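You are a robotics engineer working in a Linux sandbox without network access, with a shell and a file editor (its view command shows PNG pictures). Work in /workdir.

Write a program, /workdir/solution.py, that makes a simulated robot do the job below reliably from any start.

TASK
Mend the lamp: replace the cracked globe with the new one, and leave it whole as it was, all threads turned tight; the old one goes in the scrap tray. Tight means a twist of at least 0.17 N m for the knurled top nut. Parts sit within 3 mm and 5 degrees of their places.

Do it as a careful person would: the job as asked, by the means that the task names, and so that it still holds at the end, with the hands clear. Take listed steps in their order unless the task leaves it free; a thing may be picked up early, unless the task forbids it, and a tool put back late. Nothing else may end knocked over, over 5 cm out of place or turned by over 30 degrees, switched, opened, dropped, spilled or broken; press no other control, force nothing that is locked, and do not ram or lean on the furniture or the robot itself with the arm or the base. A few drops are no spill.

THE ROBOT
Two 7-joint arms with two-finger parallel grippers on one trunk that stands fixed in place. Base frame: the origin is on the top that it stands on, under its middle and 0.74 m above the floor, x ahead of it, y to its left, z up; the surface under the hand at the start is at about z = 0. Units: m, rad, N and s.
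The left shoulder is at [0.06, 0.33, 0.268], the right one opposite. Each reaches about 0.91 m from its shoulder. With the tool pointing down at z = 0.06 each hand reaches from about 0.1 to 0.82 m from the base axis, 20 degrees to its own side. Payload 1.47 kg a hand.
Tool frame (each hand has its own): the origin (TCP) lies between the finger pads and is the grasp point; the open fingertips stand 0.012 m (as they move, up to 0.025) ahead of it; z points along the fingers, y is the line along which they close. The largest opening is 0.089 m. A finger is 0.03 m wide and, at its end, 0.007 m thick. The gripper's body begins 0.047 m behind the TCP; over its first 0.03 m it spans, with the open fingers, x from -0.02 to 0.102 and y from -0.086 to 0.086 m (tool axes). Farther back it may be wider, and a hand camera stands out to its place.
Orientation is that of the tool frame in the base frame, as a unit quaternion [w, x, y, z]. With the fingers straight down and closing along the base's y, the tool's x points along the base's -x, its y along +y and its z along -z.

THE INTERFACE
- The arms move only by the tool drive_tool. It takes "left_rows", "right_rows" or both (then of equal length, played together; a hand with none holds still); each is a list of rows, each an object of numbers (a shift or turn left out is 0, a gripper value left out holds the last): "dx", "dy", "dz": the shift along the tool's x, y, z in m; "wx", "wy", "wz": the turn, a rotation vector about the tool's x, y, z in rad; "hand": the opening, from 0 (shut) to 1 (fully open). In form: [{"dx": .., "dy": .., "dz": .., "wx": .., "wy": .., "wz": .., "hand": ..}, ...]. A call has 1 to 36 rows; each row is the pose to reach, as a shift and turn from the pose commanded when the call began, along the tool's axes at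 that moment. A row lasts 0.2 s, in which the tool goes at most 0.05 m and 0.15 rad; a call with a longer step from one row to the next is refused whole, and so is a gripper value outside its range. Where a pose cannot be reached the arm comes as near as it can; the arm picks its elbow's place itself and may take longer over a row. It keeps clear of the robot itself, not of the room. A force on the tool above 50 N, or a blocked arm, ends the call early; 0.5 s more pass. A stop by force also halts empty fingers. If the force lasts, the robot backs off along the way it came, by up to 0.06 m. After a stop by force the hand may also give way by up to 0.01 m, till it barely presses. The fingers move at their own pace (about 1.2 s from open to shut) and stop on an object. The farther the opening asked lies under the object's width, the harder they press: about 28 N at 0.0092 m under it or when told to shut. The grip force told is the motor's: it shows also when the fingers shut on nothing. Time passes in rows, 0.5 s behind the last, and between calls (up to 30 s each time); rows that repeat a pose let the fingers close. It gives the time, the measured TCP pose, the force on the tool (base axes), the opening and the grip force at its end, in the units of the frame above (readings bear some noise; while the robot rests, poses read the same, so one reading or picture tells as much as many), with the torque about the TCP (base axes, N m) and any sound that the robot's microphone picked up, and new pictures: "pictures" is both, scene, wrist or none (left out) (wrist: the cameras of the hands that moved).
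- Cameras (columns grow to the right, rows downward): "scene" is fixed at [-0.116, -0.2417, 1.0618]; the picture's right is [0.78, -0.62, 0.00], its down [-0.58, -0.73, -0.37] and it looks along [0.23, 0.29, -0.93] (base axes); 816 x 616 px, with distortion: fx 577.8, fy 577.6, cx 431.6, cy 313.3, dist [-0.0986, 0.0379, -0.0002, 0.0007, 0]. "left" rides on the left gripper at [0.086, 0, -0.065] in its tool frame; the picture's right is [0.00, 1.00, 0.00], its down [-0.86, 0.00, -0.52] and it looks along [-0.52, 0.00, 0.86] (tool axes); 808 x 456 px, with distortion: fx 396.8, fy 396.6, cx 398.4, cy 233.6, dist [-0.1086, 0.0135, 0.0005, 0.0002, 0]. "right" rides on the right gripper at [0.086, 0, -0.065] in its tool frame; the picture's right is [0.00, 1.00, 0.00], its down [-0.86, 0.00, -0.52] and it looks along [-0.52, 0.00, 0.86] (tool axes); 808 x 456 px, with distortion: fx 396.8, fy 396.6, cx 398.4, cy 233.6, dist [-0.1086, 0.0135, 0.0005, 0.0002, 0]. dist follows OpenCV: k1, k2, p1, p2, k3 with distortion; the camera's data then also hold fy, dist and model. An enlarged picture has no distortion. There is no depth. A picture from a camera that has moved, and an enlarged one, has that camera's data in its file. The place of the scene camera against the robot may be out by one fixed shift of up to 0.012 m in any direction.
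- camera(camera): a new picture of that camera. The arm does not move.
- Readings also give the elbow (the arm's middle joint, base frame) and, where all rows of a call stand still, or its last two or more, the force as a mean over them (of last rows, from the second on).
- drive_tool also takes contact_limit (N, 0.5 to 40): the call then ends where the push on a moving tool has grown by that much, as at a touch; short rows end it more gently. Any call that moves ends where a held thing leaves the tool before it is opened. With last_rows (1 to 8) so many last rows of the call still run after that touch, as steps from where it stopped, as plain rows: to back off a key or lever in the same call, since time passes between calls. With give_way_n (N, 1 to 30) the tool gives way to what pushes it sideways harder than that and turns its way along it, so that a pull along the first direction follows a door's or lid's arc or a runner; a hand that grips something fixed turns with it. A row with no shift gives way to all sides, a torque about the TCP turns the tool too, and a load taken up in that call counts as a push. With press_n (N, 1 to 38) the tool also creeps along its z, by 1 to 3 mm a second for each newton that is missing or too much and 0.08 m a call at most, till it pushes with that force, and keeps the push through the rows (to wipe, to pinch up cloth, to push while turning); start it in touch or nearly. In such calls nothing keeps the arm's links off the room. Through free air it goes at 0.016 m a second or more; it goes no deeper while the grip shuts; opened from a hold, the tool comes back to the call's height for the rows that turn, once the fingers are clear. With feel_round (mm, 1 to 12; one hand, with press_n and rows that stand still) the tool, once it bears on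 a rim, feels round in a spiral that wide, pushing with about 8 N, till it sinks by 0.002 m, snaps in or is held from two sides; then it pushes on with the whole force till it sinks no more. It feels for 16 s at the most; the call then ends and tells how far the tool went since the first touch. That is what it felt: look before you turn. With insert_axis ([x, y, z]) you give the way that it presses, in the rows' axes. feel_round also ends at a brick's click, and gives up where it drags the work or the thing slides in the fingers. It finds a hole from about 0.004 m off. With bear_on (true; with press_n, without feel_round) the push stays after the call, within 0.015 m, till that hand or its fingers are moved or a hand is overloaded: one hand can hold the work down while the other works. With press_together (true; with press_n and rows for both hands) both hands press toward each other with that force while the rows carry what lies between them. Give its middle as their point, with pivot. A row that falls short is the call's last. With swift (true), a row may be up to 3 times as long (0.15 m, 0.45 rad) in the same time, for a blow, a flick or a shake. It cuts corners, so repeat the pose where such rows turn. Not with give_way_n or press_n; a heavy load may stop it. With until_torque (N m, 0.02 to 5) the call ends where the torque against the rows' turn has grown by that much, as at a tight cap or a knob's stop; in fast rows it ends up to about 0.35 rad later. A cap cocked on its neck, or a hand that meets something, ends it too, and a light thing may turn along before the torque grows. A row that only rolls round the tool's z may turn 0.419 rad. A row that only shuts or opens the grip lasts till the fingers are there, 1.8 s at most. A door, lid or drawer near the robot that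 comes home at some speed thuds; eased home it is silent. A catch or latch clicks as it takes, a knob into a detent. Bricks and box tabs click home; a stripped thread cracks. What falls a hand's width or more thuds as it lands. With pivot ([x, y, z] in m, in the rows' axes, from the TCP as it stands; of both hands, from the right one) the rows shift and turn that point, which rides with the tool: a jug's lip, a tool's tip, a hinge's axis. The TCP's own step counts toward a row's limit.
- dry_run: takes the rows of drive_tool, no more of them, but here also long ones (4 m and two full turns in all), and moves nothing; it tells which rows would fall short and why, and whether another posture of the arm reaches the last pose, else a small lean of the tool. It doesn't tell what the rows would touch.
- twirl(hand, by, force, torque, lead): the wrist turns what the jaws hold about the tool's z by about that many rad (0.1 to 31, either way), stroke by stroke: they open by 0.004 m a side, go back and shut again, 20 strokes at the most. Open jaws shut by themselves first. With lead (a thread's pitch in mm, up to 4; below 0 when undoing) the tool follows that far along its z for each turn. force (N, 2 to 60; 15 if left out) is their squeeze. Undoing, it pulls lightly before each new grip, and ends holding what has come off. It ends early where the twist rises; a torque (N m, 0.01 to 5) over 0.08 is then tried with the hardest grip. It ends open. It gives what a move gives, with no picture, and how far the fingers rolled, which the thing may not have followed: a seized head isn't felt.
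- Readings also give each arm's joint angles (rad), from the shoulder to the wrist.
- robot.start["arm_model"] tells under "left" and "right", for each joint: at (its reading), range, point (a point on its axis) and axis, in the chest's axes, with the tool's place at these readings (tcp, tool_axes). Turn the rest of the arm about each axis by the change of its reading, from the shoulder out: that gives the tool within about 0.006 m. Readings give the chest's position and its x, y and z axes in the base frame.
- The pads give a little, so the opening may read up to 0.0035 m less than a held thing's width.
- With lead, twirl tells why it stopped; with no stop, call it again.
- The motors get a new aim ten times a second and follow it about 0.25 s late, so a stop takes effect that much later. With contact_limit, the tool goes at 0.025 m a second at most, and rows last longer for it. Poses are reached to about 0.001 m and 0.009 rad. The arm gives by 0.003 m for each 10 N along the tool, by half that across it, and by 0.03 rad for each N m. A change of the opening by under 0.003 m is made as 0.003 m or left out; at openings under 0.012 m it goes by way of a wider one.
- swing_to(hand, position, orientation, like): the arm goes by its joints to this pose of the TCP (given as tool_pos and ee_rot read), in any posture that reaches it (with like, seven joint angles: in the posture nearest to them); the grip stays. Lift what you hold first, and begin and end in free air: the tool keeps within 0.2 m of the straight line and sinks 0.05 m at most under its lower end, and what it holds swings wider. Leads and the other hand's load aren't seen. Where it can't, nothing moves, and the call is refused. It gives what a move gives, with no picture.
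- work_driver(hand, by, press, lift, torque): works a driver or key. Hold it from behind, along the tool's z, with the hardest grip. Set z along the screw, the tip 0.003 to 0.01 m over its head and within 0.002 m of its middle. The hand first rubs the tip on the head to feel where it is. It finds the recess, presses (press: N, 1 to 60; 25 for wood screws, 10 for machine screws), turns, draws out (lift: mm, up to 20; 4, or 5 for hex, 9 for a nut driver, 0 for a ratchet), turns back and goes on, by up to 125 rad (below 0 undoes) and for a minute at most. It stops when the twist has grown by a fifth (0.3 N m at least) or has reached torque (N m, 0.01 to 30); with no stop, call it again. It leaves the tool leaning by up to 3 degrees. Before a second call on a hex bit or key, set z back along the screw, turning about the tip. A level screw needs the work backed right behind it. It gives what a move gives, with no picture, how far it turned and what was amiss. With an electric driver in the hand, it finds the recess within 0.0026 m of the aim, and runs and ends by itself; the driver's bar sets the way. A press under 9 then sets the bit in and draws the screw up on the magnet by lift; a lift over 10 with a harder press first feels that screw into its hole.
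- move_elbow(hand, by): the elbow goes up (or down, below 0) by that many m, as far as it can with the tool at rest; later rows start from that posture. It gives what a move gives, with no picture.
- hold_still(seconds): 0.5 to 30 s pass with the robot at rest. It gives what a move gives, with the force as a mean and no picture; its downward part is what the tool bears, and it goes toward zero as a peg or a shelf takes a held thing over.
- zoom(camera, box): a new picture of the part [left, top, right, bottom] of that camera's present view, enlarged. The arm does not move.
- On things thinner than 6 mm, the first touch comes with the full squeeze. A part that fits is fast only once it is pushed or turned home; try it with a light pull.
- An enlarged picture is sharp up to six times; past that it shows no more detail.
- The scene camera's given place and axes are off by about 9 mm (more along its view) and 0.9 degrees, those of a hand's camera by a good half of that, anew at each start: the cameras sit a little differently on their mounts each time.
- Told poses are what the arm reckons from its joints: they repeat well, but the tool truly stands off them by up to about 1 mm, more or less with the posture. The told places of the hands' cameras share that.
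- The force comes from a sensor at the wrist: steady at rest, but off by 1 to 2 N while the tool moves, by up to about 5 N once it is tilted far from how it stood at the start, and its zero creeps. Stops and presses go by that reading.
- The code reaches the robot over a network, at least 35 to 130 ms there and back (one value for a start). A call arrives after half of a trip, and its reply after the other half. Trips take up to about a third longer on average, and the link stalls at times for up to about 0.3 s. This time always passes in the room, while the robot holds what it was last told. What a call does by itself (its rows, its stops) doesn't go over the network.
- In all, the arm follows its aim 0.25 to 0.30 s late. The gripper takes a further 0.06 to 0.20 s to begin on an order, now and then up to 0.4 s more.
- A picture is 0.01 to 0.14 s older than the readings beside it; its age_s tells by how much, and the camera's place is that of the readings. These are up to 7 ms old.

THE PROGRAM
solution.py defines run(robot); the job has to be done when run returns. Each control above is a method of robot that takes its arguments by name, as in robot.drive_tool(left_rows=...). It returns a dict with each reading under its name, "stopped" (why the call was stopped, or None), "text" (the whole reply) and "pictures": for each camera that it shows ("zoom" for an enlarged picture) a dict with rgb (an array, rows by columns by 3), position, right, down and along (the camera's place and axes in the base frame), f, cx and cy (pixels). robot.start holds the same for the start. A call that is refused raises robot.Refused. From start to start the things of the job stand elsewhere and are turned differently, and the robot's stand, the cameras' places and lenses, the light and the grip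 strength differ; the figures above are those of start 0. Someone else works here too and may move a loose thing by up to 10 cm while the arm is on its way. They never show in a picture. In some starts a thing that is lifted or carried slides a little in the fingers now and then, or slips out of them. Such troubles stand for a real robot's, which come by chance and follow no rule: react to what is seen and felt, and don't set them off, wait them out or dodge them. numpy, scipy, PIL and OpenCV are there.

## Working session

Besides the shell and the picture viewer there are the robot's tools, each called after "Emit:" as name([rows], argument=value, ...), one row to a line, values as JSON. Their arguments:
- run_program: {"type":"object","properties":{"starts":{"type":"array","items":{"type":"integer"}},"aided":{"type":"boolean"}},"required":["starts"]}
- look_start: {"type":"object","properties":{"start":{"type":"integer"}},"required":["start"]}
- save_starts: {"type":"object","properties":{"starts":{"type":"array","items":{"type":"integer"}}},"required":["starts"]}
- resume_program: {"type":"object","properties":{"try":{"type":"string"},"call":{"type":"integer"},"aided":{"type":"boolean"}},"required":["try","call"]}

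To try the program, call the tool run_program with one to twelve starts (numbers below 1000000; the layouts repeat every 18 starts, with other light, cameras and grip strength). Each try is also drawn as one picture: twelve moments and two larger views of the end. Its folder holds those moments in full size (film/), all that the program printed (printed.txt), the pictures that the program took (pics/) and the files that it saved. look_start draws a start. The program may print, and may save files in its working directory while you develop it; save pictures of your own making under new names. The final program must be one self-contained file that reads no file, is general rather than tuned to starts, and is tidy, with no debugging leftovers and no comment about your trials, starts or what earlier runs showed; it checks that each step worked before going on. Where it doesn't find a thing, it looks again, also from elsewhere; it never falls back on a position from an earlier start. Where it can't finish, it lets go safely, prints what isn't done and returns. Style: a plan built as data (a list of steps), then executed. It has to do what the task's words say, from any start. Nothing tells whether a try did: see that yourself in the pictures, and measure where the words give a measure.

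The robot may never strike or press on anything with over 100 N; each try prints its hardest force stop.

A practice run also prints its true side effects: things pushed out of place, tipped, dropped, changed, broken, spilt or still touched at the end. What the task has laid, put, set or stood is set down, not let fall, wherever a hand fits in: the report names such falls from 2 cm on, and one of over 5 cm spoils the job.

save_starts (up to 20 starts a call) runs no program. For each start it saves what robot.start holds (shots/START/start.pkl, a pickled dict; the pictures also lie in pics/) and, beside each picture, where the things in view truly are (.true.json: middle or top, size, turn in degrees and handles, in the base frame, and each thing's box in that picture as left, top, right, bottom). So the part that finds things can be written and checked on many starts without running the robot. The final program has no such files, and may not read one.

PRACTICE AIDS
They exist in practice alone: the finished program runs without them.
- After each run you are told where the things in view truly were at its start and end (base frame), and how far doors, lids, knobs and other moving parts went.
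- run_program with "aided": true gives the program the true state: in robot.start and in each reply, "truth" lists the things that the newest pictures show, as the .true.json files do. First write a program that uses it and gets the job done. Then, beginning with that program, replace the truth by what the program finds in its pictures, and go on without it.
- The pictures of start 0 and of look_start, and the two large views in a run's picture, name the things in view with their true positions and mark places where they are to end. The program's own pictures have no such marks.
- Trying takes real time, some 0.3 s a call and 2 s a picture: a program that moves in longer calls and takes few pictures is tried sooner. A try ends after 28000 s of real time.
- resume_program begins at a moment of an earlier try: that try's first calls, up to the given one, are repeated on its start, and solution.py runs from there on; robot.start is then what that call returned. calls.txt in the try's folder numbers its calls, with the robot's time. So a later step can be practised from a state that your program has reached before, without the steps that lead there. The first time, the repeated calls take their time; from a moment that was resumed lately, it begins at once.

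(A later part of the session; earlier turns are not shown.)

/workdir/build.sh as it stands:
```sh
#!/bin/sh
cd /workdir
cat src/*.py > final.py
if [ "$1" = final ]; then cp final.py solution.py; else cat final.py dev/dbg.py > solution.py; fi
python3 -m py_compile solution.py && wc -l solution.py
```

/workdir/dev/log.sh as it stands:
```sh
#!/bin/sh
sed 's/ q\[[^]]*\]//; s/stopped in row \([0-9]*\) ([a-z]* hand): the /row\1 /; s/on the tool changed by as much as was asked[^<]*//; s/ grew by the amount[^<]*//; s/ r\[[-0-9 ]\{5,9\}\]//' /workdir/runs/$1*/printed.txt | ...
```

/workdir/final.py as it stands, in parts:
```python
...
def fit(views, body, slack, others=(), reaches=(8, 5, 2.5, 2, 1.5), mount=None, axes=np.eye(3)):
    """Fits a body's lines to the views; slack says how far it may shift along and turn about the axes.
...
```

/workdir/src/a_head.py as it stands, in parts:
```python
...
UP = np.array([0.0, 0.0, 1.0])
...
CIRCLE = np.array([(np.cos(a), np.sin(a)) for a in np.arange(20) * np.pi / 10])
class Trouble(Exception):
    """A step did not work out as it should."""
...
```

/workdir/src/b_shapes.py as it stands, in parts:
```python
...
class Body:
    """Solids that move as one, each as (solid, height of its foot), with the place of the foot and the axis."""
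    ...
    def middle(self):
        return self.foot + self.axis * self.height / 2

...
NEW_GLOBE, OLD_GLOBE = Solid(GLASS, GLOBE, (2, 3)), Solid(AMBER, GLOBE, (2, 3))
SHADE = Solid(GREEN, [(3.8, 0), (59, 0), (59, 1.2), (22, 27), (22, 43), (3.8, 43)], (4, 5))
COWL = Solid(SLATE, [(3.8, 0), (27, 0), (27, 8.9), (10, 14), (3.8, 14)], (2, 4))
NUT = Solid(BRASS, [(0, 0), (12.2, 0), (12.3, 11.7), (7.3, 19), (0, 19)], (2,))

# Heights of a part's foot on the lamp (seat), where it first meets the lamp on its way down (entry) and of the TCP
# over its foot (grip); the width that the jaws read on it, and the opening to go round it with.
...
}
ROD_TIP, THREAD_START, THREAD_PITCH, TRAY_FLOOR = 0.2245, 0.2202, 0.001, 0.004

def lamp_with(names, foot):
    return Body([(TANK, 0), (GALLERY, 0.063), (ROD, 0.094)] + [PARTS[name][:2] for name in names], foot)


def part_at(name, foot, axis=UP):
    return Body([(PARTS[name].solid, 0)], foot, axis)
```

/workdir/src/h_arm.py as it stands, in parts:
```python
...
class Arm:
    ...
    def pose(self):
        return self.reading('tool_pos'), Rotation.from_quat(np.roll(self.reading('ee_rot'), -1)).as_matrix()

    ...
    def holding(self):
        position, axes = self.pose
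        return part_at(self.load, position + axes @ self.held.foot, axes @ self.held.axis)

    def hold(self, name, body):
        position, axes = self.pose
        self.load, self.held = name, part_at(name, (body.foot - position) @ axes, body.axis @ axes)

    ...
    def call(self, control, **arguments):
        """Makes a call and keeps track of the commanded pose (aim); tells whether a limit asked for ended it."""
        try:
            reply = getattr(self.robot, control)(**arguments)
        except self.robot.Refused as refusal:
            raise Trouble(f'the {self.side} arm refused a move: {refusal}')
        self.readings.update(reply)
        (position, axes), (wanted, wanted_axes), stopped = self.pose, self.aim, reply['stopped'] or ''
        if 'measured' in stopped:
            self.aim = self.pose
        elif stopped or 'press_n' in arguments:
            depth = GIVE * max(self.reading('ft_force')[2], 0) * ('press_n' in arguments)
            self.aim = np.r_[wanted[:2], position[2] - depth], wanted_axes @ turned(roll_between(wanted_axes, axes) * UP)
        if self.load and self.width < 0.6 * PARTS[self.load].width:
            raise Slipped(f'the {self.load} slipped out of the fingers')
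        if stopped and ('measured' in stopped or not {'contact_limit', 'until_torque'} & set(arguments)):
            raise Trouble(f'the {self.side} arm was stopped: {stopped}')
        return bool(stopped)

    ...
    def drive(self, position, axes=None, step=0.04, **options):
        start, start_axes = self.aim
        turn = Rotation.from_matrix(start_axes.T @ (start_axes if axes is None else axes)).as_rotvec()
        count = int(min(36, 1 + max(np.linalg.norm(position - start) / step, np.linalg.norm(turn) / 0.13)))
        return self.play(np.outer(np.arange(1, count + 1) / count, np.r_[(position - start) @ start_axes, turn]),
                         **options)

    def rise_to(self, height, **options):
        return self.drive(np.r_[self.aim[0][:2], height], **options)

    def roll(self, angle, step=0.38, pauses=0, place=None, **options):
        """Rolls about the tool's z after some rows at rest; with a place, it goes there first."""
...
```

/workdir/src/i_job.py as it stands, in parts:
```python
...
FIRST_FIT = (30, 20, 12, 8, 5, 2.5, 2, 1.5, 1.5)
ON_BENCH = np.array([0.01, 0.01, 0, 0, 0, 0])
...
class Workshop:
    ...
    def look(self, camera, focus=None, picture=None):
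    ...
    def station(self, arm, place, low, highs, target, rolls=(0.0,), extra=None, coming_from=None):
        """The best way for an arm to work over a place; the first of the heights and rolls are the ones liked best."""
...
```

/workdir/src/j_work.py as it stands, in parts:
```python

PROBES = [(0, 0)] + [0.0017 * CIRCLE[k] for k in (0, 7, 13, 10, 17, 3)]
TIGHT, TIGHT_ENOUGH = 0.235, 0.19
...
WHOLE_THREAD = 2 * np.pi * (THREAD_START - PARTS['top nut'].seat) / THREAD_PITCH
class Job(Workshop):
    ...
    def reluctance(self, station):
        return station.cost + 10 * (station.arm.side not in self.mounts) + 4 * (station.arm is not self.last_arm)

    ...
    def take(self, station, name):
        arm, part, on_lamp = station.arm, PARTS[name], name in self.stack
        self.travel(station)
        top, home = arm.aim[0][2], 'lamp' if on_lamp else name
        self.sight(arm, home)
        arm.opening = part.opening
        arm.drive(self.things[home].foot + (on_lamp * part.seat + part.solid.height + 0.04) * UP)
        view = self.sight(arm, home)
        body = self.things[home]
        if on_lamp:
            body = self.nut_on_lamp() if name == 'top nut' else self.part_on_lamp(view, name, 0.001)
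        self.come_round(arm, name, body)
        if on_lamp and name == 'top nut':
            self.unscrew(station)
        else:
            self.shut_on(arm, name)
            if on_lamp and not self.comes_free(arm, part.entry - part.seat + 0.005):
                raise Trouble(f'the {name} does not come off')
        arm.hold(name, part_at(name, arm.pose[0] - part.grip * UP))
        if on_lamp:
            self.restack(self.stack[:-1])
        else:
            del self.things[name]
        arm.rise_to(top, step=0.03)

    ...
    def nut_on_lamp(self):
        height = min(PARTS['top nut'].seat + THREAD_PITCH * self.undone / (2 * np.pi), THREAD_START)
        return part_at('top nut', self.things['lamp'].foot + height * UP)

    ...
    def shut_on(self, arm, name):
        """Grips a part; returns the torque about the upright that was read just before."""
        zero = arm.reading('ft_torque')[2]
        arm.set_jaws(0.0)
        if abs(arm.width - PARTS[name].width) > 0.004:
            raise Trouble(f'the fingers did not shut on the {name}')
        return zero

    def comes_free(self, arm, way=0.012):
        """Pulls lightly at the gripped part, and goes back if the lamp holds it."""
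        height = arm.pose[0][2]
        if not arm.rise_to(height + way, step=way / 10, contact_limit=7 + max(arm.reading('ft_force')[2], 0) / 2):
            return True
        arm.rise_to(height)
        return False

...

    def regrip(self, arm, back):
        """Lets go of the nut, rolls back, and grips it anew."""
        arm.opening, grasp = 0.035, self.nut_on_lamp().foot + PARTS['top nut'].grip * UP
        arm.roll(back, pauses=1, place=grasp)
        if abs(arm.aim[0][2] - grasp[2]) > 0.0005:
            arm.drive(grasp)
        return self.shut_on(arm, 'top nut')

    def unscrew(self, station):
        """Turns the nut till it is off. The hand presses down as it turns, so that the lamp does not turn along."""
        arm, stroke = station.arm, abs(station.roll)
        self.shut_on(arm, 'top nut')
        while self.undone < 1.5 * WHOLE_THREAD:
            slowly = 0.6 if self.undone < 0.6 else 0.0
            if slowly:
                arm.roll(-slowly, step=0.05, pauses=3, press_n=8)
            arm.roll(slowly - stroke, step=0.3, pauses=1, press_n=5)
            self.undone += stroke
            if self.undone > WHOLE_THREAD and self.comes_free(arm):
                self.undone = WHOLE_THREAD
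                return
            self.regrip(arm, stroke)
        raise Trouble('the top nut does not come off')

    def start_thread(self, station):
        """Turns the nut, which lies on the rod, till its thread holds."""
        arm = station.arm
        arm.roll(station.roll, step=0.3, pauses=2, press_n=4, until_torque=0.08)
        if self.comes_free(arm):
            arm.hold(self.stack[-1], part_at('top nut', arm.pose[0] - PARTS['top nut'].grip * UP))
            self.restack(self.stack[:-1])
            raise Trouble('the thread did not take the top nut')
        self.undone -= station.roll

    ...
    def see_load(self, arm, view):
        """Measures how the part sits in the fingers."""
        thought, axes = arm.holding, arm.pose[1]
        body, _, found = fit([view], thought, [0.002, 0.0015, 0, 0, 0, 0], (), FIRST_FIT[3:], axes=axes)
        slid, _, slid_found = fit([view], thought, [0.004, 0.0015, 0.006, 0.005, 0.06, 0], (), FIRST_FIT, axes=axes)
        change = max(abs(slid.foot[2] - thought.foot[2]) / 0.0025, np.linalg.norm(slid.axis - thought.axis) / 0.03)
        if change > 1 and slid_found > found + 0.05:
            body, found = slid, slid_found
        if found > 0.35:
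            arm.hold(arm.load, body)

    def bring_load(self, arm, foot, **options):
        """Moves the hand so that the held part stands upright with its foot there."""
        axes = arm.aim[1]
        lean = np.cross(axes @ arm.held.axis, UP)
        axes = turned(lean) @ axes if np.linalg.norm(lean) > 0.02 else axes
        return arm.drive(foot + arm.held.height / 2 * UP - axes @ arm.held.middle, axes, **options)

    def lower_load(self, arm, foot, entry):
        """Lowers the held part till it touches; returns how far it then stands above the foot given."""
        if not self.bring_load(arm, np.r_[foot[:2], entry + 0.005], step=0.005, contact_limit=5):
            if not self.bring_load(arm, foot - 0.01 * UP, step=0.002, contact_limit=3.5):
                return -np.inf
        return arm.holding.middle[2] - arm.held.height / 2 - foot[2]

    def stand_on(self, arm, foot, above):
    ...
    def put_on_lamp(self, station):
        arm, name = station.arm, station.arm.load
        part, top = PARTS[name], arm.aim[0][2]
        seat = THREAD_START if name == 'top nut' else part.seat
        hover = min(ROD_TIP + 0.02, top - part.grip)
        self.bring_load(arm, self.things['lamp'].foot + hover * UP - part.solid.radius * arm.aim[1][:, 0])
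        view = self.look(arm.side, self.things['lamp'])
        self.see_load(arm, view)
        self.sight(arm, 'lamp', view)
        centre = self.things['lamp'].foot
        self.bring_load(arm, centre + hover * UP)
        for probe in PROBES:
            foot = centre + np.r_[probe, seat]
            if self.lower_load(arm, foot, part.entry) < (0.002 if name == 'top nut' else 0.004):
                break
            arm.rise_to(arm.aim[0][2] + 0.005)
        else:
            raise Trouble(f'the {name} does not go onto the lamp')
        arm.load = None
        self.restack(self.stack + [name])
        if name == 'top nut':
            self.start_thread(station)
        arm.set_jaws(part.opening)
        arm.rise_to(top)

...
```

```bash
cd /workdir; cat > dev/ed.py <<'E'
def sub(f,a,b,n=1):
    f='/workdir/src/'+[x for x in __import__('os').listdir('/workdir/src') if x.startswith(f)][0]
    s=open(f).read(); assert s.count(a)>=1,(f,a); open(f,'w').write(s.replace(a,b,n))
def between(f,a,b,new):
    f='/workdir/src/'+[x for x in __import__('os').listdir('/workdir/src') if x.startswith(f)][0]
    s=open(f).read(); i=s.index(a); j=s.index(b,i) if b else len(s); open(f,'w').write(s[:i]+new+s[j:])
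E
python3 - <<'E'
exec(open('/workdir/dev/ed.py').read())
sub('h',"if stopped and ('measured' in stopped or not {'contact_limit', 'until_torque'} & set(arguments)):","if stopped and 'asked' not in stopped:")
sub('j',"PROBES = [(0, 0)] + [0.0017 * CIRCLE[k] for k in (0, 7, 13, 10, 17, 3)]","PROBES = [(0, 0), *(0.0016 * CIRCLE[[0, 10, 7, 17, 13, 3]]), *(0.0032 * CIRCLE[[0, 10, 5, 15, 2, 12, 8, 18]])]")
sub('j',"10 * (station.arm.side not in self.mounts) + 4 * (station.arm is not self.last_arm)","10 * (station.arm.side not in self.mounts) + 12 * (station.arm is not self.last_arm)")
sub('j','''        arm.hold(name, part_at(name, arm.pose[0] - part.grip * UP))
        if on_lamp:
''','''        position, axes = arm.pose
        aside = 0 if on_lamp else axes[:, 0] * (axes[:, 0] @ (body.foot - position))
        arm.hold(name, part_at(name, position + aside - part.grip * UP))
        if on_lamp:
''')
sub('j',"aside = 0 if on_lamp else axes[:, 0] * (axes[:, 0] @ (body.foot - position))","aside = 0 if on_lamp else axes[:, 0] * (axes[:2, 0] @ (body.foot - position)[:2])")
between('j',"    def regrip(self","    def start_thread",'''    def regrip(self, arm, back):
        """Lets go of the nut, rolls back, looks where it now stands, and grips it anew."""
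        arm.opening, grip = 0.036, PARTS['top nut'].grip * UP
        arm.roll(back, pauses=1, place=self.nut_on_lamp().foot + grip)
        lamp = self.things['lamp']
        raised = Body(lamp.solids[:-1] + [(NUT, self.nut_on_lamp().foot[2])], lamp.foot)
        seen, _, found = fit([self.look(arm.side, lamp)], raised, 0.3 * ON_BENCH, (), FIRST_FIT[2:])
        if found > 0.4:
            self.things['lamp'] = lamp_with(self.stack, seen.foot)
        arm.drive(self.nut_on_lamp().foot + grip, step=0.001)
        return self.shut_on(arm, 'top nut')

    def unscrew(self, station):
        """Turns the nut till it is off. The hand presses down as it turns, so that the lamp does not turn along."""
        arm, stroke = station.arm, abs(station.roll)
        self.shut_on(arm, 'top nut')
        while self.undone < 1.5 * WHOLE_THREAD:
            if self.undone == 0:
                turn = 0.8
                arm.roll(-turn, step=0.05, pauses=3, press_n=8)
            else:
                turn = stroke
                arm.roll(-turn, step=0.3, pauses=1, press_n=4)
            self.undone += turn
            if self.undone > WHOLE_THREAD and self.comes_free(arm):
                self.undone = WHOLE_THREAD
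                return
            self.regrip(arm, turn)
        raise Trouble('the top nut does not come off')

''')
between('j',"        thought, axes = arm.holding, arm.pose[1]","    def bring_load",'''        thought, axes = arm.holding, arm.pose[1]
        body, _, found = fit([view], thought, [0.0005, 0.0015, 0.001, 0, 0, 0], (), FIRST_FIT[3:], axes=axes)
        slid, _, slid_found = fit([view], thought, [0.004, 0.0015, 0.006, 0.005, 0.06, 0], (), FIRST_FIT, axes=axes)
        change = max(np.linalg.norm(slid.foot - thought.foot) / 0.003, np.linalg.norm(slid.axis - thought.axis) / 0.03)
        if change > 1 and slid_found > found + 0.15:
            body, found = slid, slid_found
        if found > 0.35:
            arm.hold(arm.load, body)

''')
sub('j','''        return arm.holding.middle[2] - arm.held.height / 2 - foot[2]
''','''        return arm.holding.foot[2] - foot[2]
''')
sub('j','''            if self.lower_load(arm, foot, part.entry) < (0.002 if name == 'top nut' else 0.004):
                break
''','''            if self.lower_load(arm, foot, part.entry) > part.leeway:
                arm.roll(0.0, pauses=9, press_n=6)
            if arm.holding.foot[2] - seat < part.leeway:
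                break
''')
sub('j',"arm.rise_to(arm.aim[0][2] + 0.005)","arm.rise_to(arm.pose[0][2] + 0.005)")
between('b',"# Heights of a part's foot","ROD_TIP, THREAD",'''# Heights of a part's foot on the lamp (seat), where it first meets the lamp on its way down (entry), how far over
# its seat it may seem to stand and yet be home (leeway), and the height of the TCP over its foot (grip);
# the width that the jaws read on it, and the opening to go round it with.
Part = namedtuple('Part', 'solid seat entry leeway grip width opening')
PARTS = {
    'cracked globe': Part(OLD_GLOBE, 0.094, 0.103, 0.003, 0.088, 0.057, 0.089),
    'new globe': Part(NEW_GLOBE, 0.094, 0.103, 0.003, 0.088, 0.057, 0.089),
    'shade': Part(SHADE, 0.157, 0.185, 0.006, 0.0527, 0.0435, 0.068),
    'cowl': Part(COWL, 0.200, 0.2245, 0.006, 0.024, 0.0528, 0.074),
    'top nut': Part(NUT, 0.214, 0.2245, 0.0017, 0.0268, 0.024, 0.045),
}
''')
E
./build.sh; ls runs/015_start2/*.pkl | grep state; ls $PWD/runs/015_start2/state_9* > dev/resume.txt
```

```text
1510 solution.py
runs/015_start2/state_1_call9.pkl
runs/015_start2/state_2_call56.pkl
runs/015_start2/state_3_call71.pkl
runs/015_start2/state_4_call86.pkl
runs/015_start2/state_5_call101.pkl
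runs/015_start2/state_6_call116.pkl
runs/015_start2/state_7_call131.pkl
runs/015_start2/state_8_call146.pkl
runs/015_start2/state_9_call164.pkl
```

Emit:
resume_program(try="015_start2", call=164, aided=true)

```text
start 2: the program ran to its end; ended at 525 s after 92 calls; force stops 0; side effects: none; picture: runs/016_start2/film.png
truly, at the start (base frame, m): new globe middle [0.407, 0.001, 0.04], turned 32.0 degrees; lamp shade middle [0.438, -0.198, 0.179], turned 135.0 degrees; vent cowl middle [0.438, -0.198, 0.207], turned 135.0 degrees; knurled top nut middle [0.438, -0.198, 0.224], turned 135.0 degrees; cracked globe middle [0.438, -0.198, 0.134], turned 135.0 degrees; scrap tray top [0.587, -0.428, 0.004], turned 137.0 degrees; lamp leaflet middle [0.31, -0.516, 0.133], turned 133.0 degrees; lamp tank middle [0.438, -0.198, 0.112], turned 135.0 degrees; scrap tray middle [0.587, -0.428, 0.02], turned 137.0 degrees
truly, at the end (base frame, m): new globe middle [0.47, -0.191, 0.134], turned -41.0 degrees; lamp shade middle [0.471, -0.19, 0.178], turned 119.0 degrees; vent cowl middle [0.471, -0.19, 0.207], turned 47.0 degrees; knurled top nut middle [0.47, -0.19, 0.223], turned -175.0 degrees; cracked globe middle [0.586, -0.426, 0.044], turned 104.0 degrees; scrap tray top [0.587, -0.428, 0.004], turned 137.0 degrees; lamp tank middle [0.47, -0.19, 0.112], turned 96.0 degrees; scrap tray middle [0.587, -0.428, 0.02], turned 137.0 degrees; lamp leaflet middle [0.31, -0.516, 0.133], turned 133.0 degrees
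0 q[0.28 -0.14 0.04 2.16 0.01 1.12 -1.33]
 screw_down right cost 0.7 roll 4.0
  #244 t509 r rows1 wz0.00  p[466.7 -193.9 240.5] e[-0.4 -0.5 -0.3] r[3 3 -2] w23.7 F[-2.4 0.2 -0.3] T-0.03 q[0.28 -0.14 0.04 2.16 0.01 1.13 -1.33]
  #245 t510 r rows31 wz4.00 {'press_n': 6, 'until_t': 0.06} p[468.3 -193.0 240.2] e[1.2 0.4 -0.6] r[6 5 -2342] w23.1 F[-0.7 0.7 -0.5] T-0.07 q[0.28 -0.14 0.04 2.16 0.01 1.12 -1.27] STOP stopped in row 4 (right hand): the torque grew by the amount asked; the commanded pose is now the measured one <new [469 -192 134] y-39 t0> <nut [468 -192 223] y-157 t0> <tank [468 -192 112] y99 t0>
  #246 t512 r rows3 wz-0.06  p[466.8 -193.1 241.1] e[-0.3 0.3 0.3] r[0 -3 -1] w35.6 F[-0.7 0.7 -0.6] T0.00 q[0.28 -0.15 0.04 2.16 0.01 1.12 -1.33] <shade [470 -192 178] y121 t0>
  #247 camera {'camera': 'right'}
    fit lamp v[44] foot[468.8 -192.9 -0.0] d[1.7 0.5 -0.0] tilt[-0 0] found 0.74
  #248 t513 r rows2 wz0.00  p[468.1 -193.1 241.4] e[-0.7 -0.2 0.6] r[0 0 -2] w35.6 F[-0.7 0.6 -0.5] T0.00 q[0.28 -0.14 0.04 2.16 0.01 1.12 -1.33]
  #249 t514 r rows1 wz0.00  p[468.3 -193.0 241.3] e[-0.5 -0.1 0.5] r[0 -3 -5] w23.7 F[0.2 1.2 -0.4] T-0.03 q[0.28 -0.14 0.04 2.16 0.01 1.12 -1.33]
  #250 t516 r rows4 wz0.08 {'press_n': 8} p[468.4 -192.3 241.1] e[-0.4 0.6 0.3] r[1 -4 9] w23.1 F[-4.3 -0.2 7.9] T0.13 q[0.28 -0.14 0.04 2.16 0.01 1.11 -1.26] <cowl [470 -191 207] y48 t0>
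  #251 t517 r rows4 wz0.08 {'press_n': 8} p[468.6 -191.8 241.0] e[-0.2 1.1 4.6] r[-0 -6 -1] w23.1 F[-3.7 -0.3 8.0] T0.18 q[0.27 -0.14 0.05 2.16 0.01 1.11 -1.18] <tank [469 -191 112] y97 t0>
  #252 t519 r rows4 wz0.08 {'press_n': 8} p[469.0 -191.8 240.8] e[0.2 1.1 4.6] r[1 -5 -4] w23.1 F[-1.4 1.1 7.5] T0.21 q[0.27 -0.14 0.05 2.16 0.01 1.11 -1.10]
  #253 t520 r rows4 wz0.08 {'press_n': 8} p[469.2 -191.5 240.7] e[0.4 1.4 4.4] r[-1 -6 3] w23.1 F[-1.1 1.0 7.3] T0.23 q[0.26 -0.14 0.06 2.16 0.01 1.11 -1.02] <shade [471 -190 178] y119 t0> <nut [470 -191 223] y-171 t0>
  #254 t522 r rows4 wz0.08 {'press_n': 8} p[469.2 -191.5 240.6] e[0.4 1.4 4.3] r[0 -5 2] w23.1 F[-2.0 0.4 8.9] T0.31 q[0.26 -0.14 0.06 2.16 0.01 1.11 -0.94]
  #255 t523 r rows1 wz0.00  p[469.1 -191.5 240.6] e[0.3 1.4 5.3] r[0 -5 -2] w44.5 F[-0.6 0.5 -0.4] T0.00 q[0.26 -0.14 0.06 2.16 0.01 1.11 -0.94]
==== step 10 take the hands clear at call 255
  #256 t525 r rows3 wz0.00  p[468.0 -192.2 340.2] e[-0.8 0.7 0.2] r[1 -7 -12] w44.5 F[-0.8 0.8 -0.6] T0.00 q[0.26 -0.17 0.06 1.91 0.01 1.40 -0.93]
The lamp is mended.
real 339 cpu 7 sim 524.7 pics 45
```

```bash
cd /workdir; dev/log.sh 016_start2 260 | cut -c1-250 | head -120
```

```text
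==== step 9 turn the top nut tight at call 164
 travel right cost 3.9 roll 4.0
  #165 t341 r swing  p[439.2 -197.4 340.0] e[0.4 0.4 0.0] w45.2 F[-0.6 0.4 -0.6] T0.00
  #166 camera {'camera': 'right'}
    fit lamp v[31] foot[439.2 -197.8 -0.0] d[0.4 0.0 -0.0] tilt[-0 -0] found 0.76
  #167 t343 r rows2 wz0.00  p[439.3 -197.6 276.7] e[0.1 0.2 0.3] w45.2 F[-0.2 0.5 -0.3] T0.01
  #168 t345 r rows6 wz-0.00 {'contact': 5} p[439.0 -198.3 245.7] e[-0.2 -0.5 -0.7] w45.2 F[-0.5 0.3 -0.8] T0.00
 screw_down right cost 3.9 roll 4.0
  #169 t346 r rows1 wz0.00  p[439.1 -198.3 245.9] e[-0.1 -0.5 -0.5] w24.1 F[0.0 0.3 -0.7] T-0.01
  #170 t352 r rows16 wz4.00 {'press_n': 6, 'until_t': 0.06} p[441.9 -196.7 244.7] e[2.7 1.1 -1.7] w23.1 F[2.9 2.0 6.4] T0.02 <new [442 -198 134] y-2 t0> <shade [442 -198 179] y157 t0> <cowl [442 -199 207] y86 t0> <nut [441 -198 229] y-161 t0> <tank [
  #171 t356 r rows13 wz-4.00  p[439.0 -198.3 244.8] e[-0.2 -0.5 -0.9] w35.6 F[-0.4 0.6 -0.8] T0.00
  #172 camera {'camera': 'right'}
    fit lamp v[32] foot[442.3 -198.9 -0.0] d[3.1 -1.1 0.0] tilt[-0 -0] found 0.71
  #173 t358 r rows4 wz0.00  p[442.2 -199.0 245.1] e[-0.1 -0.1 -0.6] w35.6 F[-0.5 0.6 -0.5] T0.01
  #174 t359 r rows1 wz0.00  p[441.9 -199.1 245.1] e[-0.4 -0.2 -0.6] w23.1 F[-2.0 0.1 -0.6] T0.00
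  #175 t364 r rows16 wz4.00 {'press_n': 6, 'until_t': 0.06} p[444.7 -197.2 244.8] e[2.4 1.7 -0.9] w23.1 F[2.1 3.4 5.6] T0.02 <new [445 -198 134] y-6 t0> <shade [445 -198 179] y154 t0> <cowl [445 -199 207] y83 t0> <nut [444 -198 228] y-27 t0> <tank [4
  #176 t368 r rows13 wz-4.00  p[442.1 -198.9 243.8] e[-0.2 -0.0 -1.3] w35.6 F[-0.6 0.4 -0.6] T0.00
  #177 camera {'camera': 'right'}
    fit lamp v[33] foot[445.1 -198.4 -0.0] d[2.8 0.4 0.0] tilt[0 -0] found 0.71
  #178 t370 r rows4 wz0.00  p[444.8 -199.1 244.7] e[-0.3 -0.7 -0.4] w35.6 F[-0.8 0.5 -1.0] T0.00
  #179 t372 r rows1 wz0.00  p[444.6 -199.2 244.6] e[-0.5 -0.8 -0.5] w23.1 F[-1.9 0.2 -0.6] T-0.01
  #180 t377 r rows16 wz4.00 {'press_n': 6, 'until_t': 0.06} p[447.5 -197.2 244.7] e[2.4 1.2 -0.4] w23.1 F[3.1 2.5 5.2] T0.02 <new [448 -198 135] y-10 t1> <shade [448 -199 179] y150 t1> <cowl [447 -199 208] y78 t1> <nut [446 -199 228] y108 t1> <tank [
  #181 t381 r rows13 wz-4.00  p[444.9 -198.7 242.4] e[-0.2 -0.3 -2.1] w35.6 F[0.0 0.4 -0.6] T0.00 <shade [450 -197 179] y150 t0> <cowl [450 -197 207] y78 t0> <nut [449 -197 227] y109 t0>
  #182 camera {'camera': 'right'}
    fit lamp v[34] foot[449.2 -197.9 -0.0] d[4.1 0.6 -0.0] tilt[0 0] found 0.73
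  #183 t383 r rows5 wz0.00  p[449.4 -198.5 244.8] e[0.2 -0.6 0.3] w35.6 F[-0.4 0.4 -0.8] T0.00
  #184 t384 r rows1 wz0.00  p[448.6 -198.8 244.6] e[-0.6 -0.9 0.1] w23.1 F[-2.7 0.0 -0.7] T0.01
  #185 t390 r rows16 wz4.00 {'press_n': 6, 'until_t': 0.06} p[452.1 -196.7 244.4] e[2.9 1.2 -0.1] w23.1 F[2.2 2.6 5.4] T0.02 <new [453 -197 135] y-16 t1> <shade [453 -197 179] y144 t1> <cowl [452 -198 208] y72 t1> <nut [451 -198 227] y-117 t1> <tank 
  #186 t394 r rows13 wz-4.00  p[449.1 -198.1 241.8] e[-0.1 -0.2 -2.0] w35.6 F[-0.5 0.5 -0.9] T-0.01 <cowl [454 -196 207] y72 t0> <nut [453 -196 226] y-117 t0>
  #187 camera {'camera': 'right'}
    fit lamp v[35] foot[453.7 -196.7 -0.0] d[4.5 1.2 -0.0] tilt[0 0] found 0.69
  #188 t396 r rows6 wz0.00  p[453.6 -196.7 244.2] e[-0.1 -0.0 0.4] w35.6 F[-0.5 0.6 -0.7] T0.01
  #189 t397 r rows1 wz0.00  p[453.2 -197.2 243.9] e[-0.5 -0.5 0.1] w23.1 F[-1.7 -0.2 -0.4] T-0.01
  #190 t402 r rows16 wz4.00 {'press_n': 6, 'until_t': 0.06} p[456.1 -195.6 243.6] e[2.4 1.1 -0.2] w23.1 F[2.1 3.4 4.9] T0.00 <new [456 -196 134] y-20 t0> <shade [457 -196 179] y140 t0> <cowl [457 -196 207] y68 t0> <nut [456 -196 226] y18 t0> <tank [4
  #191 t406 r rows13 wz-4.00  p[453.7 -197.0 240.3] e[0.0 -0.3 -2.9] w35.6 F[-0.4 0.2 -1.0] T0.00
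  #192 camera {'camera': 'right'}
    fit lamp v[36] foot[456.5 -196.6 -0.0] d[2.8 0.1 -0.0] tilt[0 0] found 0.56
  #193 t408 r rows5 wz0.00  p[456.6 -196.8 243.9] e[0.1 -0.2 0.7] w35.6 F[-0.7 0.3 -1.1] T0.00
  #194 t409 r rows1 wz0.00  p[456.4 -196.8 243.8] e[-0.1 -0.2 0.6] w23.1 F[-0.8 0.3 -1.0] T-0.02
  #195 t415 r rows16 wz4.00 {'press_n': 6, 'until_t': 0.06} p[459.1 -195.4 243.1] e[2.6 1.2 -0.1] w23.1 F[1.6 3.2 5.7] T0.01 <new [459 -196 134] y-22 t0> <shade [459 -196 179] y137 t0> <cowl [459 -196 207] y65 t0> <nut [458 -196 225] y153 t0> <tank [
  #196 t419 r rows13 wz-4.00  p[456.5 -196.4 241.3] e[0.0 0.2 -1.2] w35.6 F[-0.5 0.2 -0.8] T0.00
  #197 camera {'camera': 'right'}
    fit lamp v[37] foot[457.9 -196.9 -0.0] d[1.4 -0.3 -0.0] tilt[0 0] found 0.57
  #198 t420 r rows2 wz-0.00  p[457.6 -197.8 242.3] e[-0.3 -0.9 -0.2] w35.6 F[-0.6 0.4 -0.9] T0.00
  #199 t422 r rows1 wz0.00  p[458.2 -196.6 242.6] e[0.3 0.3 0.1] w23.1 F[1.7 0.6 -0.7] T0.00
  #200 t427 r rows16 wz4.00 {'press_n': 6, 'until_t': 0.06} p[458.7 -195.9 241.7] e[0.8 1.0 -0.8] w23.1 F[0.0 2.2 6.0] T0.03
  #201 t431 r rows13 wz-4.00  p[457.9 -197.0 241.8] e[0.0 -0.1 -0.1] w35.6 F[-0.7 0.4 -0.7] T0.00
  #202 camera {'camera': 'right'}
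    fit lamp v[38] foot[459.0 -196.6 -0.0] d[1.1 0.2 -0.0] tilt[-0 0] found 0.70
  #203 t433 r rows2 wz-0.00  p[458.8 -197.0 241.6] e[-0.2 -0.4 -0.3] w35.6 F[-0.8 0.4 -0.8] T0.00
  #204 t434 r rows1 wz0.00  p[458.5 -197.1 241.5] e[-0.5 -0.5 -0.4] w23.1 F[-1.9 0.0 -0.5] T-0.01
  #205 t445 r rows31 wz4.00 {'press_n': 6, 'until_t': 0.06} p[461.6 -195.4 240.9] e[2.6 1.2 -1.0] w23.1 F[2.1 3.4 5.9] T0.02 <new [461 -196 134] y-25 t0> <shade [462 -196 179] y134 t0> <cowl [462 -196 207] y62 t0> <nut [461 -196 224] y63 t0> <tank [4
  #206 t449 r rows13 wz-4.00  p[459.1 -196.6 239.5] e[0.1 0.0 -1.8] w35.6 F[-0.4 0.7 -0.8] T0.01
  #207 camera {'camera': 'right'}
    fit lamp v[39] foot[461.8 -196.1 -0.0] d[2.8 0.6 -0.0] tilt[0 0] found 0.71
  #208 t451 r rows4 wz0.00  p[461.8 -196.5 241.6] e[0.0 -0.4 0.3] w35.6 F[-0.3 0.6 -0.6] T0.00
  #209 t452 r rows1 wz0.00  p[461.3 -196.6 241.5] e[-0.5 -0.5 0.2] w23.1 F[-2.4 0.2 -0.4] T0.00
  #210 t461 r rows31 wz4.00 {'press_n': 6, 'until_t': 0.06} p[464.3 -195.2 240.8] e[2.5 0.9 -0.5] w23.1 F[-0.4 -0.2 -0.6] T-0.01 STOP row28 torque<new [465 -196 134] y-31 t0> <shade [466 -196 179] y129 t0> <cowl [466 -196 207] y57 t0> <nut [464 -196 
  #211 t465 r rows11 wz-3.36  p[461.9 -196.3 241.4] e[0.1 -0.2 0.6] w35.6 F[-0.4 0.4 -0.5] T0.00
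  #212 camera {'camera': 'right'}
    fit lamp v[40] foot[464.2 -197.0 -0.0] d[2.5 -0.9 -0.0] tilt[-0 0] found 0.60
  #213 t466 r rows3 wz0.00  p[464.6 -197.1 240.8] e[0.4 -0.1 0.0] w35.6 F[-0.3 0.7 -0.4] T0.00
  #214 t468 r rows1 wz0.00  p[464.2 -197.1 240.7] e[-0.0 -0.1 -0.1] w24.4 F[-2.6 0.4 -0.1] T-0.01
  #215 t469 r rows4 wz0.08 {'press_n': 8} p[464.6 -195.5 240.8] e[0.4 1.5 0.0] w24.4 F[-5.6 0.6 8.2] T0.08 <tank [465 -195 112] y105 t0>
  #216 t470 r rows4 wz0.08 {'press_n': 8} p[464.4 -195.6 240.3] e[0.2 1.4 4.4] w24.1 F[-3.1 0.6 7.2] T0.00
  #217 t472 r rows4 wz0.08 {'press_n': 8} p[464.4 -195.9 239.8] e[0.2 1.1 3.8] w23.7 F[-4.7 0.4 7.7] T-0.05
  #218 t473 r rows4 wz0.08 {'press_n': 8} p[464.7 -195.6 239.7] e[0.5 1.4 4.5] w23.1 F[-4.7 1.1 7.6] T0.07 <shade [467 -194 179] y127 t0> <cowl [467 -194 207] y55 t0> <nut [466 -195 223] y-132 t0>
  #219 t475 r rows1 wz0.00  p[464.6 -195.5 239.6] e[0.4 1.5 4.5] w44.5 F[-0.3 0.5 -0.4] T0.00
turn the top nut tight: the top nut is not tight
 recover 
  #220 t476 r rows3 wz0.00  p[463.6 -197.7 339.3] e[-0.6 -0.7 -0.7] w44.5 F[-0.5 0.3 -0.5] T0.01
 travel right cost 0.5 roll 4.0
  #221 t479 r swing  p[464.1 -197.4 339.5] e[-0.1 -0.4 -0.5] w44.5 F[-0.7 0.3 -0.5] T0.00
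  #222 camera {'camera': 'right'}
    fit lamp v[41] foot[465.9 -195.1 -0.0] d[1.7 1.9 -0.0] tilt[-0 0] found 0.87
  #223 t480 r rows2 wz-0.00  p[465.4 -195.2 270.2] e[-0.5 -0.1 -0.6] w44.5 F[-0.4 0.5 -0.4] T0.01
  #224 t482 r rows6 wz0.00 {'contact': 5} p[465.8 -195.3 240.4] e[-0.1 -0.2 -0.4] w44.5 F[-0.4 0.6 -0.2] T0.00
 screw_down right cost 0.5 roll 4.0
  #225 t483 r rows1 wz0.00  p[465.4 -195.3 240.3] e[-0.5 -0.2 -0.5] w24.8 F[-2.2 0.4 -0.3] T0.00
  #226 t485 r rows31 wz4.00 {'press_n': 6, 'until_t': 0.06} p[465.6 -194.7 240.5] e[-0.3 0.4 -0.3] w24.8 F[-0.6 1.6 -0.6] T-0.05 STOP row4 torque<new [466 -194 134] y-33 t0>
  #227 t486 r rows3 wz-0.00  p[465.7 -195.3 240.5] e[-0.2 -0.2 -0.3] w36.0 F[-0.3 0.4 -0.4] T0.00
  #228 camera {'camera': 'right'}
    fit lamp v[42] foot[465.3 -194.8 -0.0] d[-0.7 0.2 -0.0] tilt[0 0] found 0.62
  #229 t487 r rows1 wz0.00  p[465.7 -195.3 240.5] e[0.4 -0.5 -0.3] w36.0 F[-0.5 0.4 -0.4] T0.00
  #230 t489 r rows1 wz0.00  p[465.7 -195.3 240.5] e[0.4 -0.5 -0.3] w24.8 F[-0.3 0.4 -0.4] T0.00
  #231 t490 r rows4 wz0.08 {'press_n': 8} p[465.7 -195.3 240.5] e[0.4 -0.5 -0.3] w24.8 F[-3.8 -0.8 9.2] T0.08
  #232 t492 r rows4 wz0.08 {'press_n': 8} p[465.6 -194.9 240.4] e[0.3 -0.1 5.4] w24.8 F[-2.3 -0.1 7.7] T0.10 <nut [466 -193 223] y-141 t0> <tank [466 -193 112] y104 t0>
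  #233 t493 r rows4 wz0.08 {'press_n': 8} p[465.6 -194.8 240.3] e[0.3 0.0 4.5] w24.8 F[-4.7 0.2 8.2] T0.14
  #234 t495 r rows4 wz0.08 {'press_n': 8} p[465.6 -194.6 240.0] e[0.3 0.2 4.6] w24.8 F[-4.3 0.2 8.2] T0.12
  #235 t496 r rows4 wz0.08 {'press_n': 8} p[465.7 -194.4 239.9] e[0.4 0.4 4.8] w24.8 F[-4.2 0.4 7.8] T0.15
  #236 t498 r rows4 wz0.08 {'press_n': 8} p[465.6 -194.1 239.7] e[0.3 0.7 4.5] w24.8 F[-1.4 0.9 7.0] T0.16
  #237 t499 r rows4 wz0.08 {'press_n': 8} p[465.7 -194.0 239.3] e[0.4 0.8 3.8] w24.8 F[-2.0 0.7 7.1] T0.13 <shade [468 -192 178] y125 t0> <cowl [468 -192 207] y53 t0>
  #238 t501 r rows1 wz0.00  p[465.6 -194.0 239.2] e[0.3 0.8 4.2] w44.9 F[-0.6 0.6 -0.3] T0.01
turn the top nut tight: the top nut is not tight
 recover 
  #239 t502 r rows3 wz0.00  p[465.1 -195.4 339.4] e[-0.2 -0.6 -0.6] w44.9 F[-0.6 0.6 -0.7] T0.00
 travel right cost 0.7 roll 4.0
  #240 t504 r swing  p[465.1 -195.1 339.3] e[-0.2 -0.3 -0.7] w44.9 F[-0.6 0.6 -0.4] T0.00
  #241 camera {'camera': 'right'}
    fit lamp v[43] foot[467.1 -193.4 -0.0] d[1.9 1.4 -0.0] tilt[0 0] found 0.83
  #242 t506 r rows2 wz-0.00  p[467.0 -193.9 270.9] e[-0.1 -0.5 0.1] w44.9 F[-0.7 0.4 -0.2] T0.01
  #243 t508 r rows6 wz-0.00 {'contact': 5} p[467.2 -193.9 240.5] e[0.1 -0.5 -0.3] w44.9 F[-0.5 0.5 -0.4] T0.00
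 screw_down right cost 0.7 roll 4.0
  #244 t509 r rows1 wz0.00  p[466.7 -193.9 240.5] e[-0.4 -0.5 -0.3] w23.7 F[-2.4 0.2 -0.3] T-0.03
  #245 t510 r rows31 wz4.00 {'press_n': 6, 'until_t': 0.06} p[468.3 -193.0 240.2] e[1.2 0.4 -0.6] w23.1 F[-0.7 0.7 -0.5] T-0.07 STOP row4 torque<new [469 -192 134] y-39 t0> <nut [468 -192 223] y-157 t0> <tank [468 -192 112] y99 t0>
  #246 t512 r rows3 wz-0.06  p[466.8 -193.1 241.1] e[-0.3 0.3 0.3] w35.6 F[-0.7 0.7 -0.6] T0.00 <shade [470 -192 178] y121 t0>
  #247 camera {'camera': 'right'}
    fit lamp v[44] foot[468.8 -192.9 -0.0] d[1.7 0.5 -0.0] tilt[-0 0] found 0.74
  #248 t513 r rows2 wz0.00  p[468.1 -193.1 241.4] e[-0.7 -0.2 0.6] w35.6 F[-0.7 0.6 -0.5] T0.00
  #249 t514 r rows1 wz0.00  p[468.3 -193.0 241.3] e[-0.5 -0.1 0.5] w23.7 F[0.2 1.2 -0.4] T-0.03
  #250 t516 r rows4 wz0.08 {'press_n': 8} p[468.4 -192.3 241.1] e[-0.4 0.6 0.3] w23.1 F[-4.3 -0.2 7.9] T0.13 <cowl [470 -191 207] y48 t0>
  #251 t517 r rows4 wz0.08 {'press_n': 8} p[468.6 -191.8 241.0] e[-0.2 1.1 4.6] w23.1 F[-3.7 -0.3 8.0] T0.18 <tank [469 -191 112] y97 t0>
  #252 t519 r rows4 wz0.08 {'press_n': 8} p[469.0 -191.8 240.8] e[0.2 1.1 4.6] w23.1 F[-1.4 1.1 7.5] T0.21
  #253 t520 r rows4 wz0.08 {'press_n': 8} p[469.2 -191.5 240.7] e[0.4 1.4 4.4] w23.1 F[-1.1 1.0 7.3] T0.23 <shade [471 -190 178] y119 t0> <nut [470 -191 223] y-171 t0>
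  #254 t522 r rows4 wz0.08 {'press_n': 8} p[469.2 -191.5 240.6] e[0.4 1.4 4.3] w23.1 F[-2.0 0.4 8.9] T0.31
  #255 t523 r rows1 wz0.00  p[469.1 -191.5 240.6] e[0.3 1.4 5.3] w44.5 F[-0.6 0.5 -0.4] T0.00
==== step 10 take the hands clear at call 255
  #256 t525 r rows3 wz0.00  p[468.0 -192.2 340.2] e[-0.8 0.7 0.2] w44.5 F[-0.8 0.8 -0.6] T0.00
The lamp is mended.
real 339 cpu 7 sim 524.7 pics 45
```

```bash
cd /workdir; grep -n "twirl" dev/ex*.py | cut -c1-220; grep -c twirl runs/*/calls.txt; for r in $(grep -l twirl runs/*/calls.txt); do d=$(dirname $r); echo == $d; grep -i "twirl\|rolled" $d/printed.txt | cut -c1-420 | head -12; done
```

```text
dev/ex2.py:12:        rep=robot.twirl(hand='right',by=-12.0,force=20,lead=-1.5); a.show('twirl',rep); a.sync(rep)
runs/003_start2/calls.txt:0
runs/004_start2/calls.txt:4
runs/005_start2/calls.txt:0
runs/006_start2/calls.txt:0
runs/007_start2/calls.txt:0
runs/008_start2/calls.txt:2
runs/009_start2/calls.txt:0
runs/010_start2/calls.txt:0
runs/011_start2/calls.txt:0
runs/013_start2/calls.txt:0
runs/014_start2/calls.txt:0
runs/015_start0/calls.txt:0
runs/015_start2/calls.txt:0
runs/016_start2/calls.txt:0
== runs/004_start2
[twirl] t=69.0 p=[0.438, -0.1968, 0.2442] dp=[0.  1.2 3.2] dR=[0.     0.     2.5569] F=[0.0, 0.4, -0.6] T=[-0.06, 0.0, 0.0] w=0.0364 g=0.1 q=[-0.606, -0.375, 0.843, 2.236, 0.302, 1.18, 1.192] stop=None
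    >> ['fingers rolled: -12.008', 'strokes: 6']
[twirl] t=122.0 p=[0.4381, -0.1975, 0.2465] dp=[ 0.1 -0.7  2.3] dR=[0.0065 0.0054 2.5744] F=[-0.1, 0.8, -0.4] T=[-0.11, -0.01, -0.01] w=0.0356 g=0.0 q=[0.122, -0.241, 0.199, 2.234, 0.051, 1.15, -1.173] stop=None
    >> ['fingers rolled: -12.008', 'strokes: 5']
[twirl] t=183.4 p=[0.4382, -0.197, 0.2484] dp=[0.1 0.5 1.9] dR=[-0.0174  0.0018 -0.5682] F=[0.1, 0.4, -0.4] T=[-0.06, 0.01, 0.0] w=0.0356 g=0.1 q=[0.18, -0.23, 0.15, 2.218, 0.028, 1.169, -0.583] stop=None
    >> ['fingers rolled: -12.008', 'strokes: 6']
[twirl] t=218.8 p=[0.4384, -0.1966, 0.2547] dp=[0.2 0.4 6.3] dR=[0.0271 0.0319 2.1012] F=[-0.2, 0.3, -1.0] T=[-0.04, -0.02, 0.0] w=0.0231 g=28.4 q=[0.414, -0.232, -0.063, 2.204, -0.026, 1.187, -2.639] stop=it has come off its thread and is still held
    >> ['fingers rolled: -8.378', 'strokes: 4', 'stopped: it has come off its thread and is still held']
== runs/008_start2
twirl 107.5 [0.4381, -0.1968, 0.2412] [0.004, 0.001, 1.0, 0.002] [0.0, 0.1, -0.2] [-0.01, -0.01, 0.0] 0.038 [0.489, -0.246, -0.14, 2.26, -0.038, 1.117, -2.77] [('nut', [0.438, -0.197, 0.226], 37.0, 0), ('tank', [0.438, -0.197, 0.112], 144.0, 0)] None
['chest axes: [[1.0, 0.0, 0.0], [0.0, 1.0, 0.0], [0.0, 0.0, 1.0]]', 'fingers rolled: -16.581', 'strokes: 6'] 98.65012216567993
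twirl 170.3 [0.4381, -0.196, 0.243] [0.001, 0.0, 1.0, 0.006] [0.1, 0.4, -0.4] [-0.06, 0.02, 0.0] 0.0376 [0.478, -0.244, -0.134, 2.251, -0.023, 1.126, -2.782] [('nut', [0.438, -0.196, 0.228], 34.0, 0), ('tank', [0.438, -0.196, 0.112], 146.0, 0)] None
['chest axes: [[1.0, 0.0, 0.0], [0.0, 1.0, 0.0], [0.0, 0.0, 1.0]]', 'fingers rolled: -12.566', 'strokes: 5'] 187.51310968399048
```

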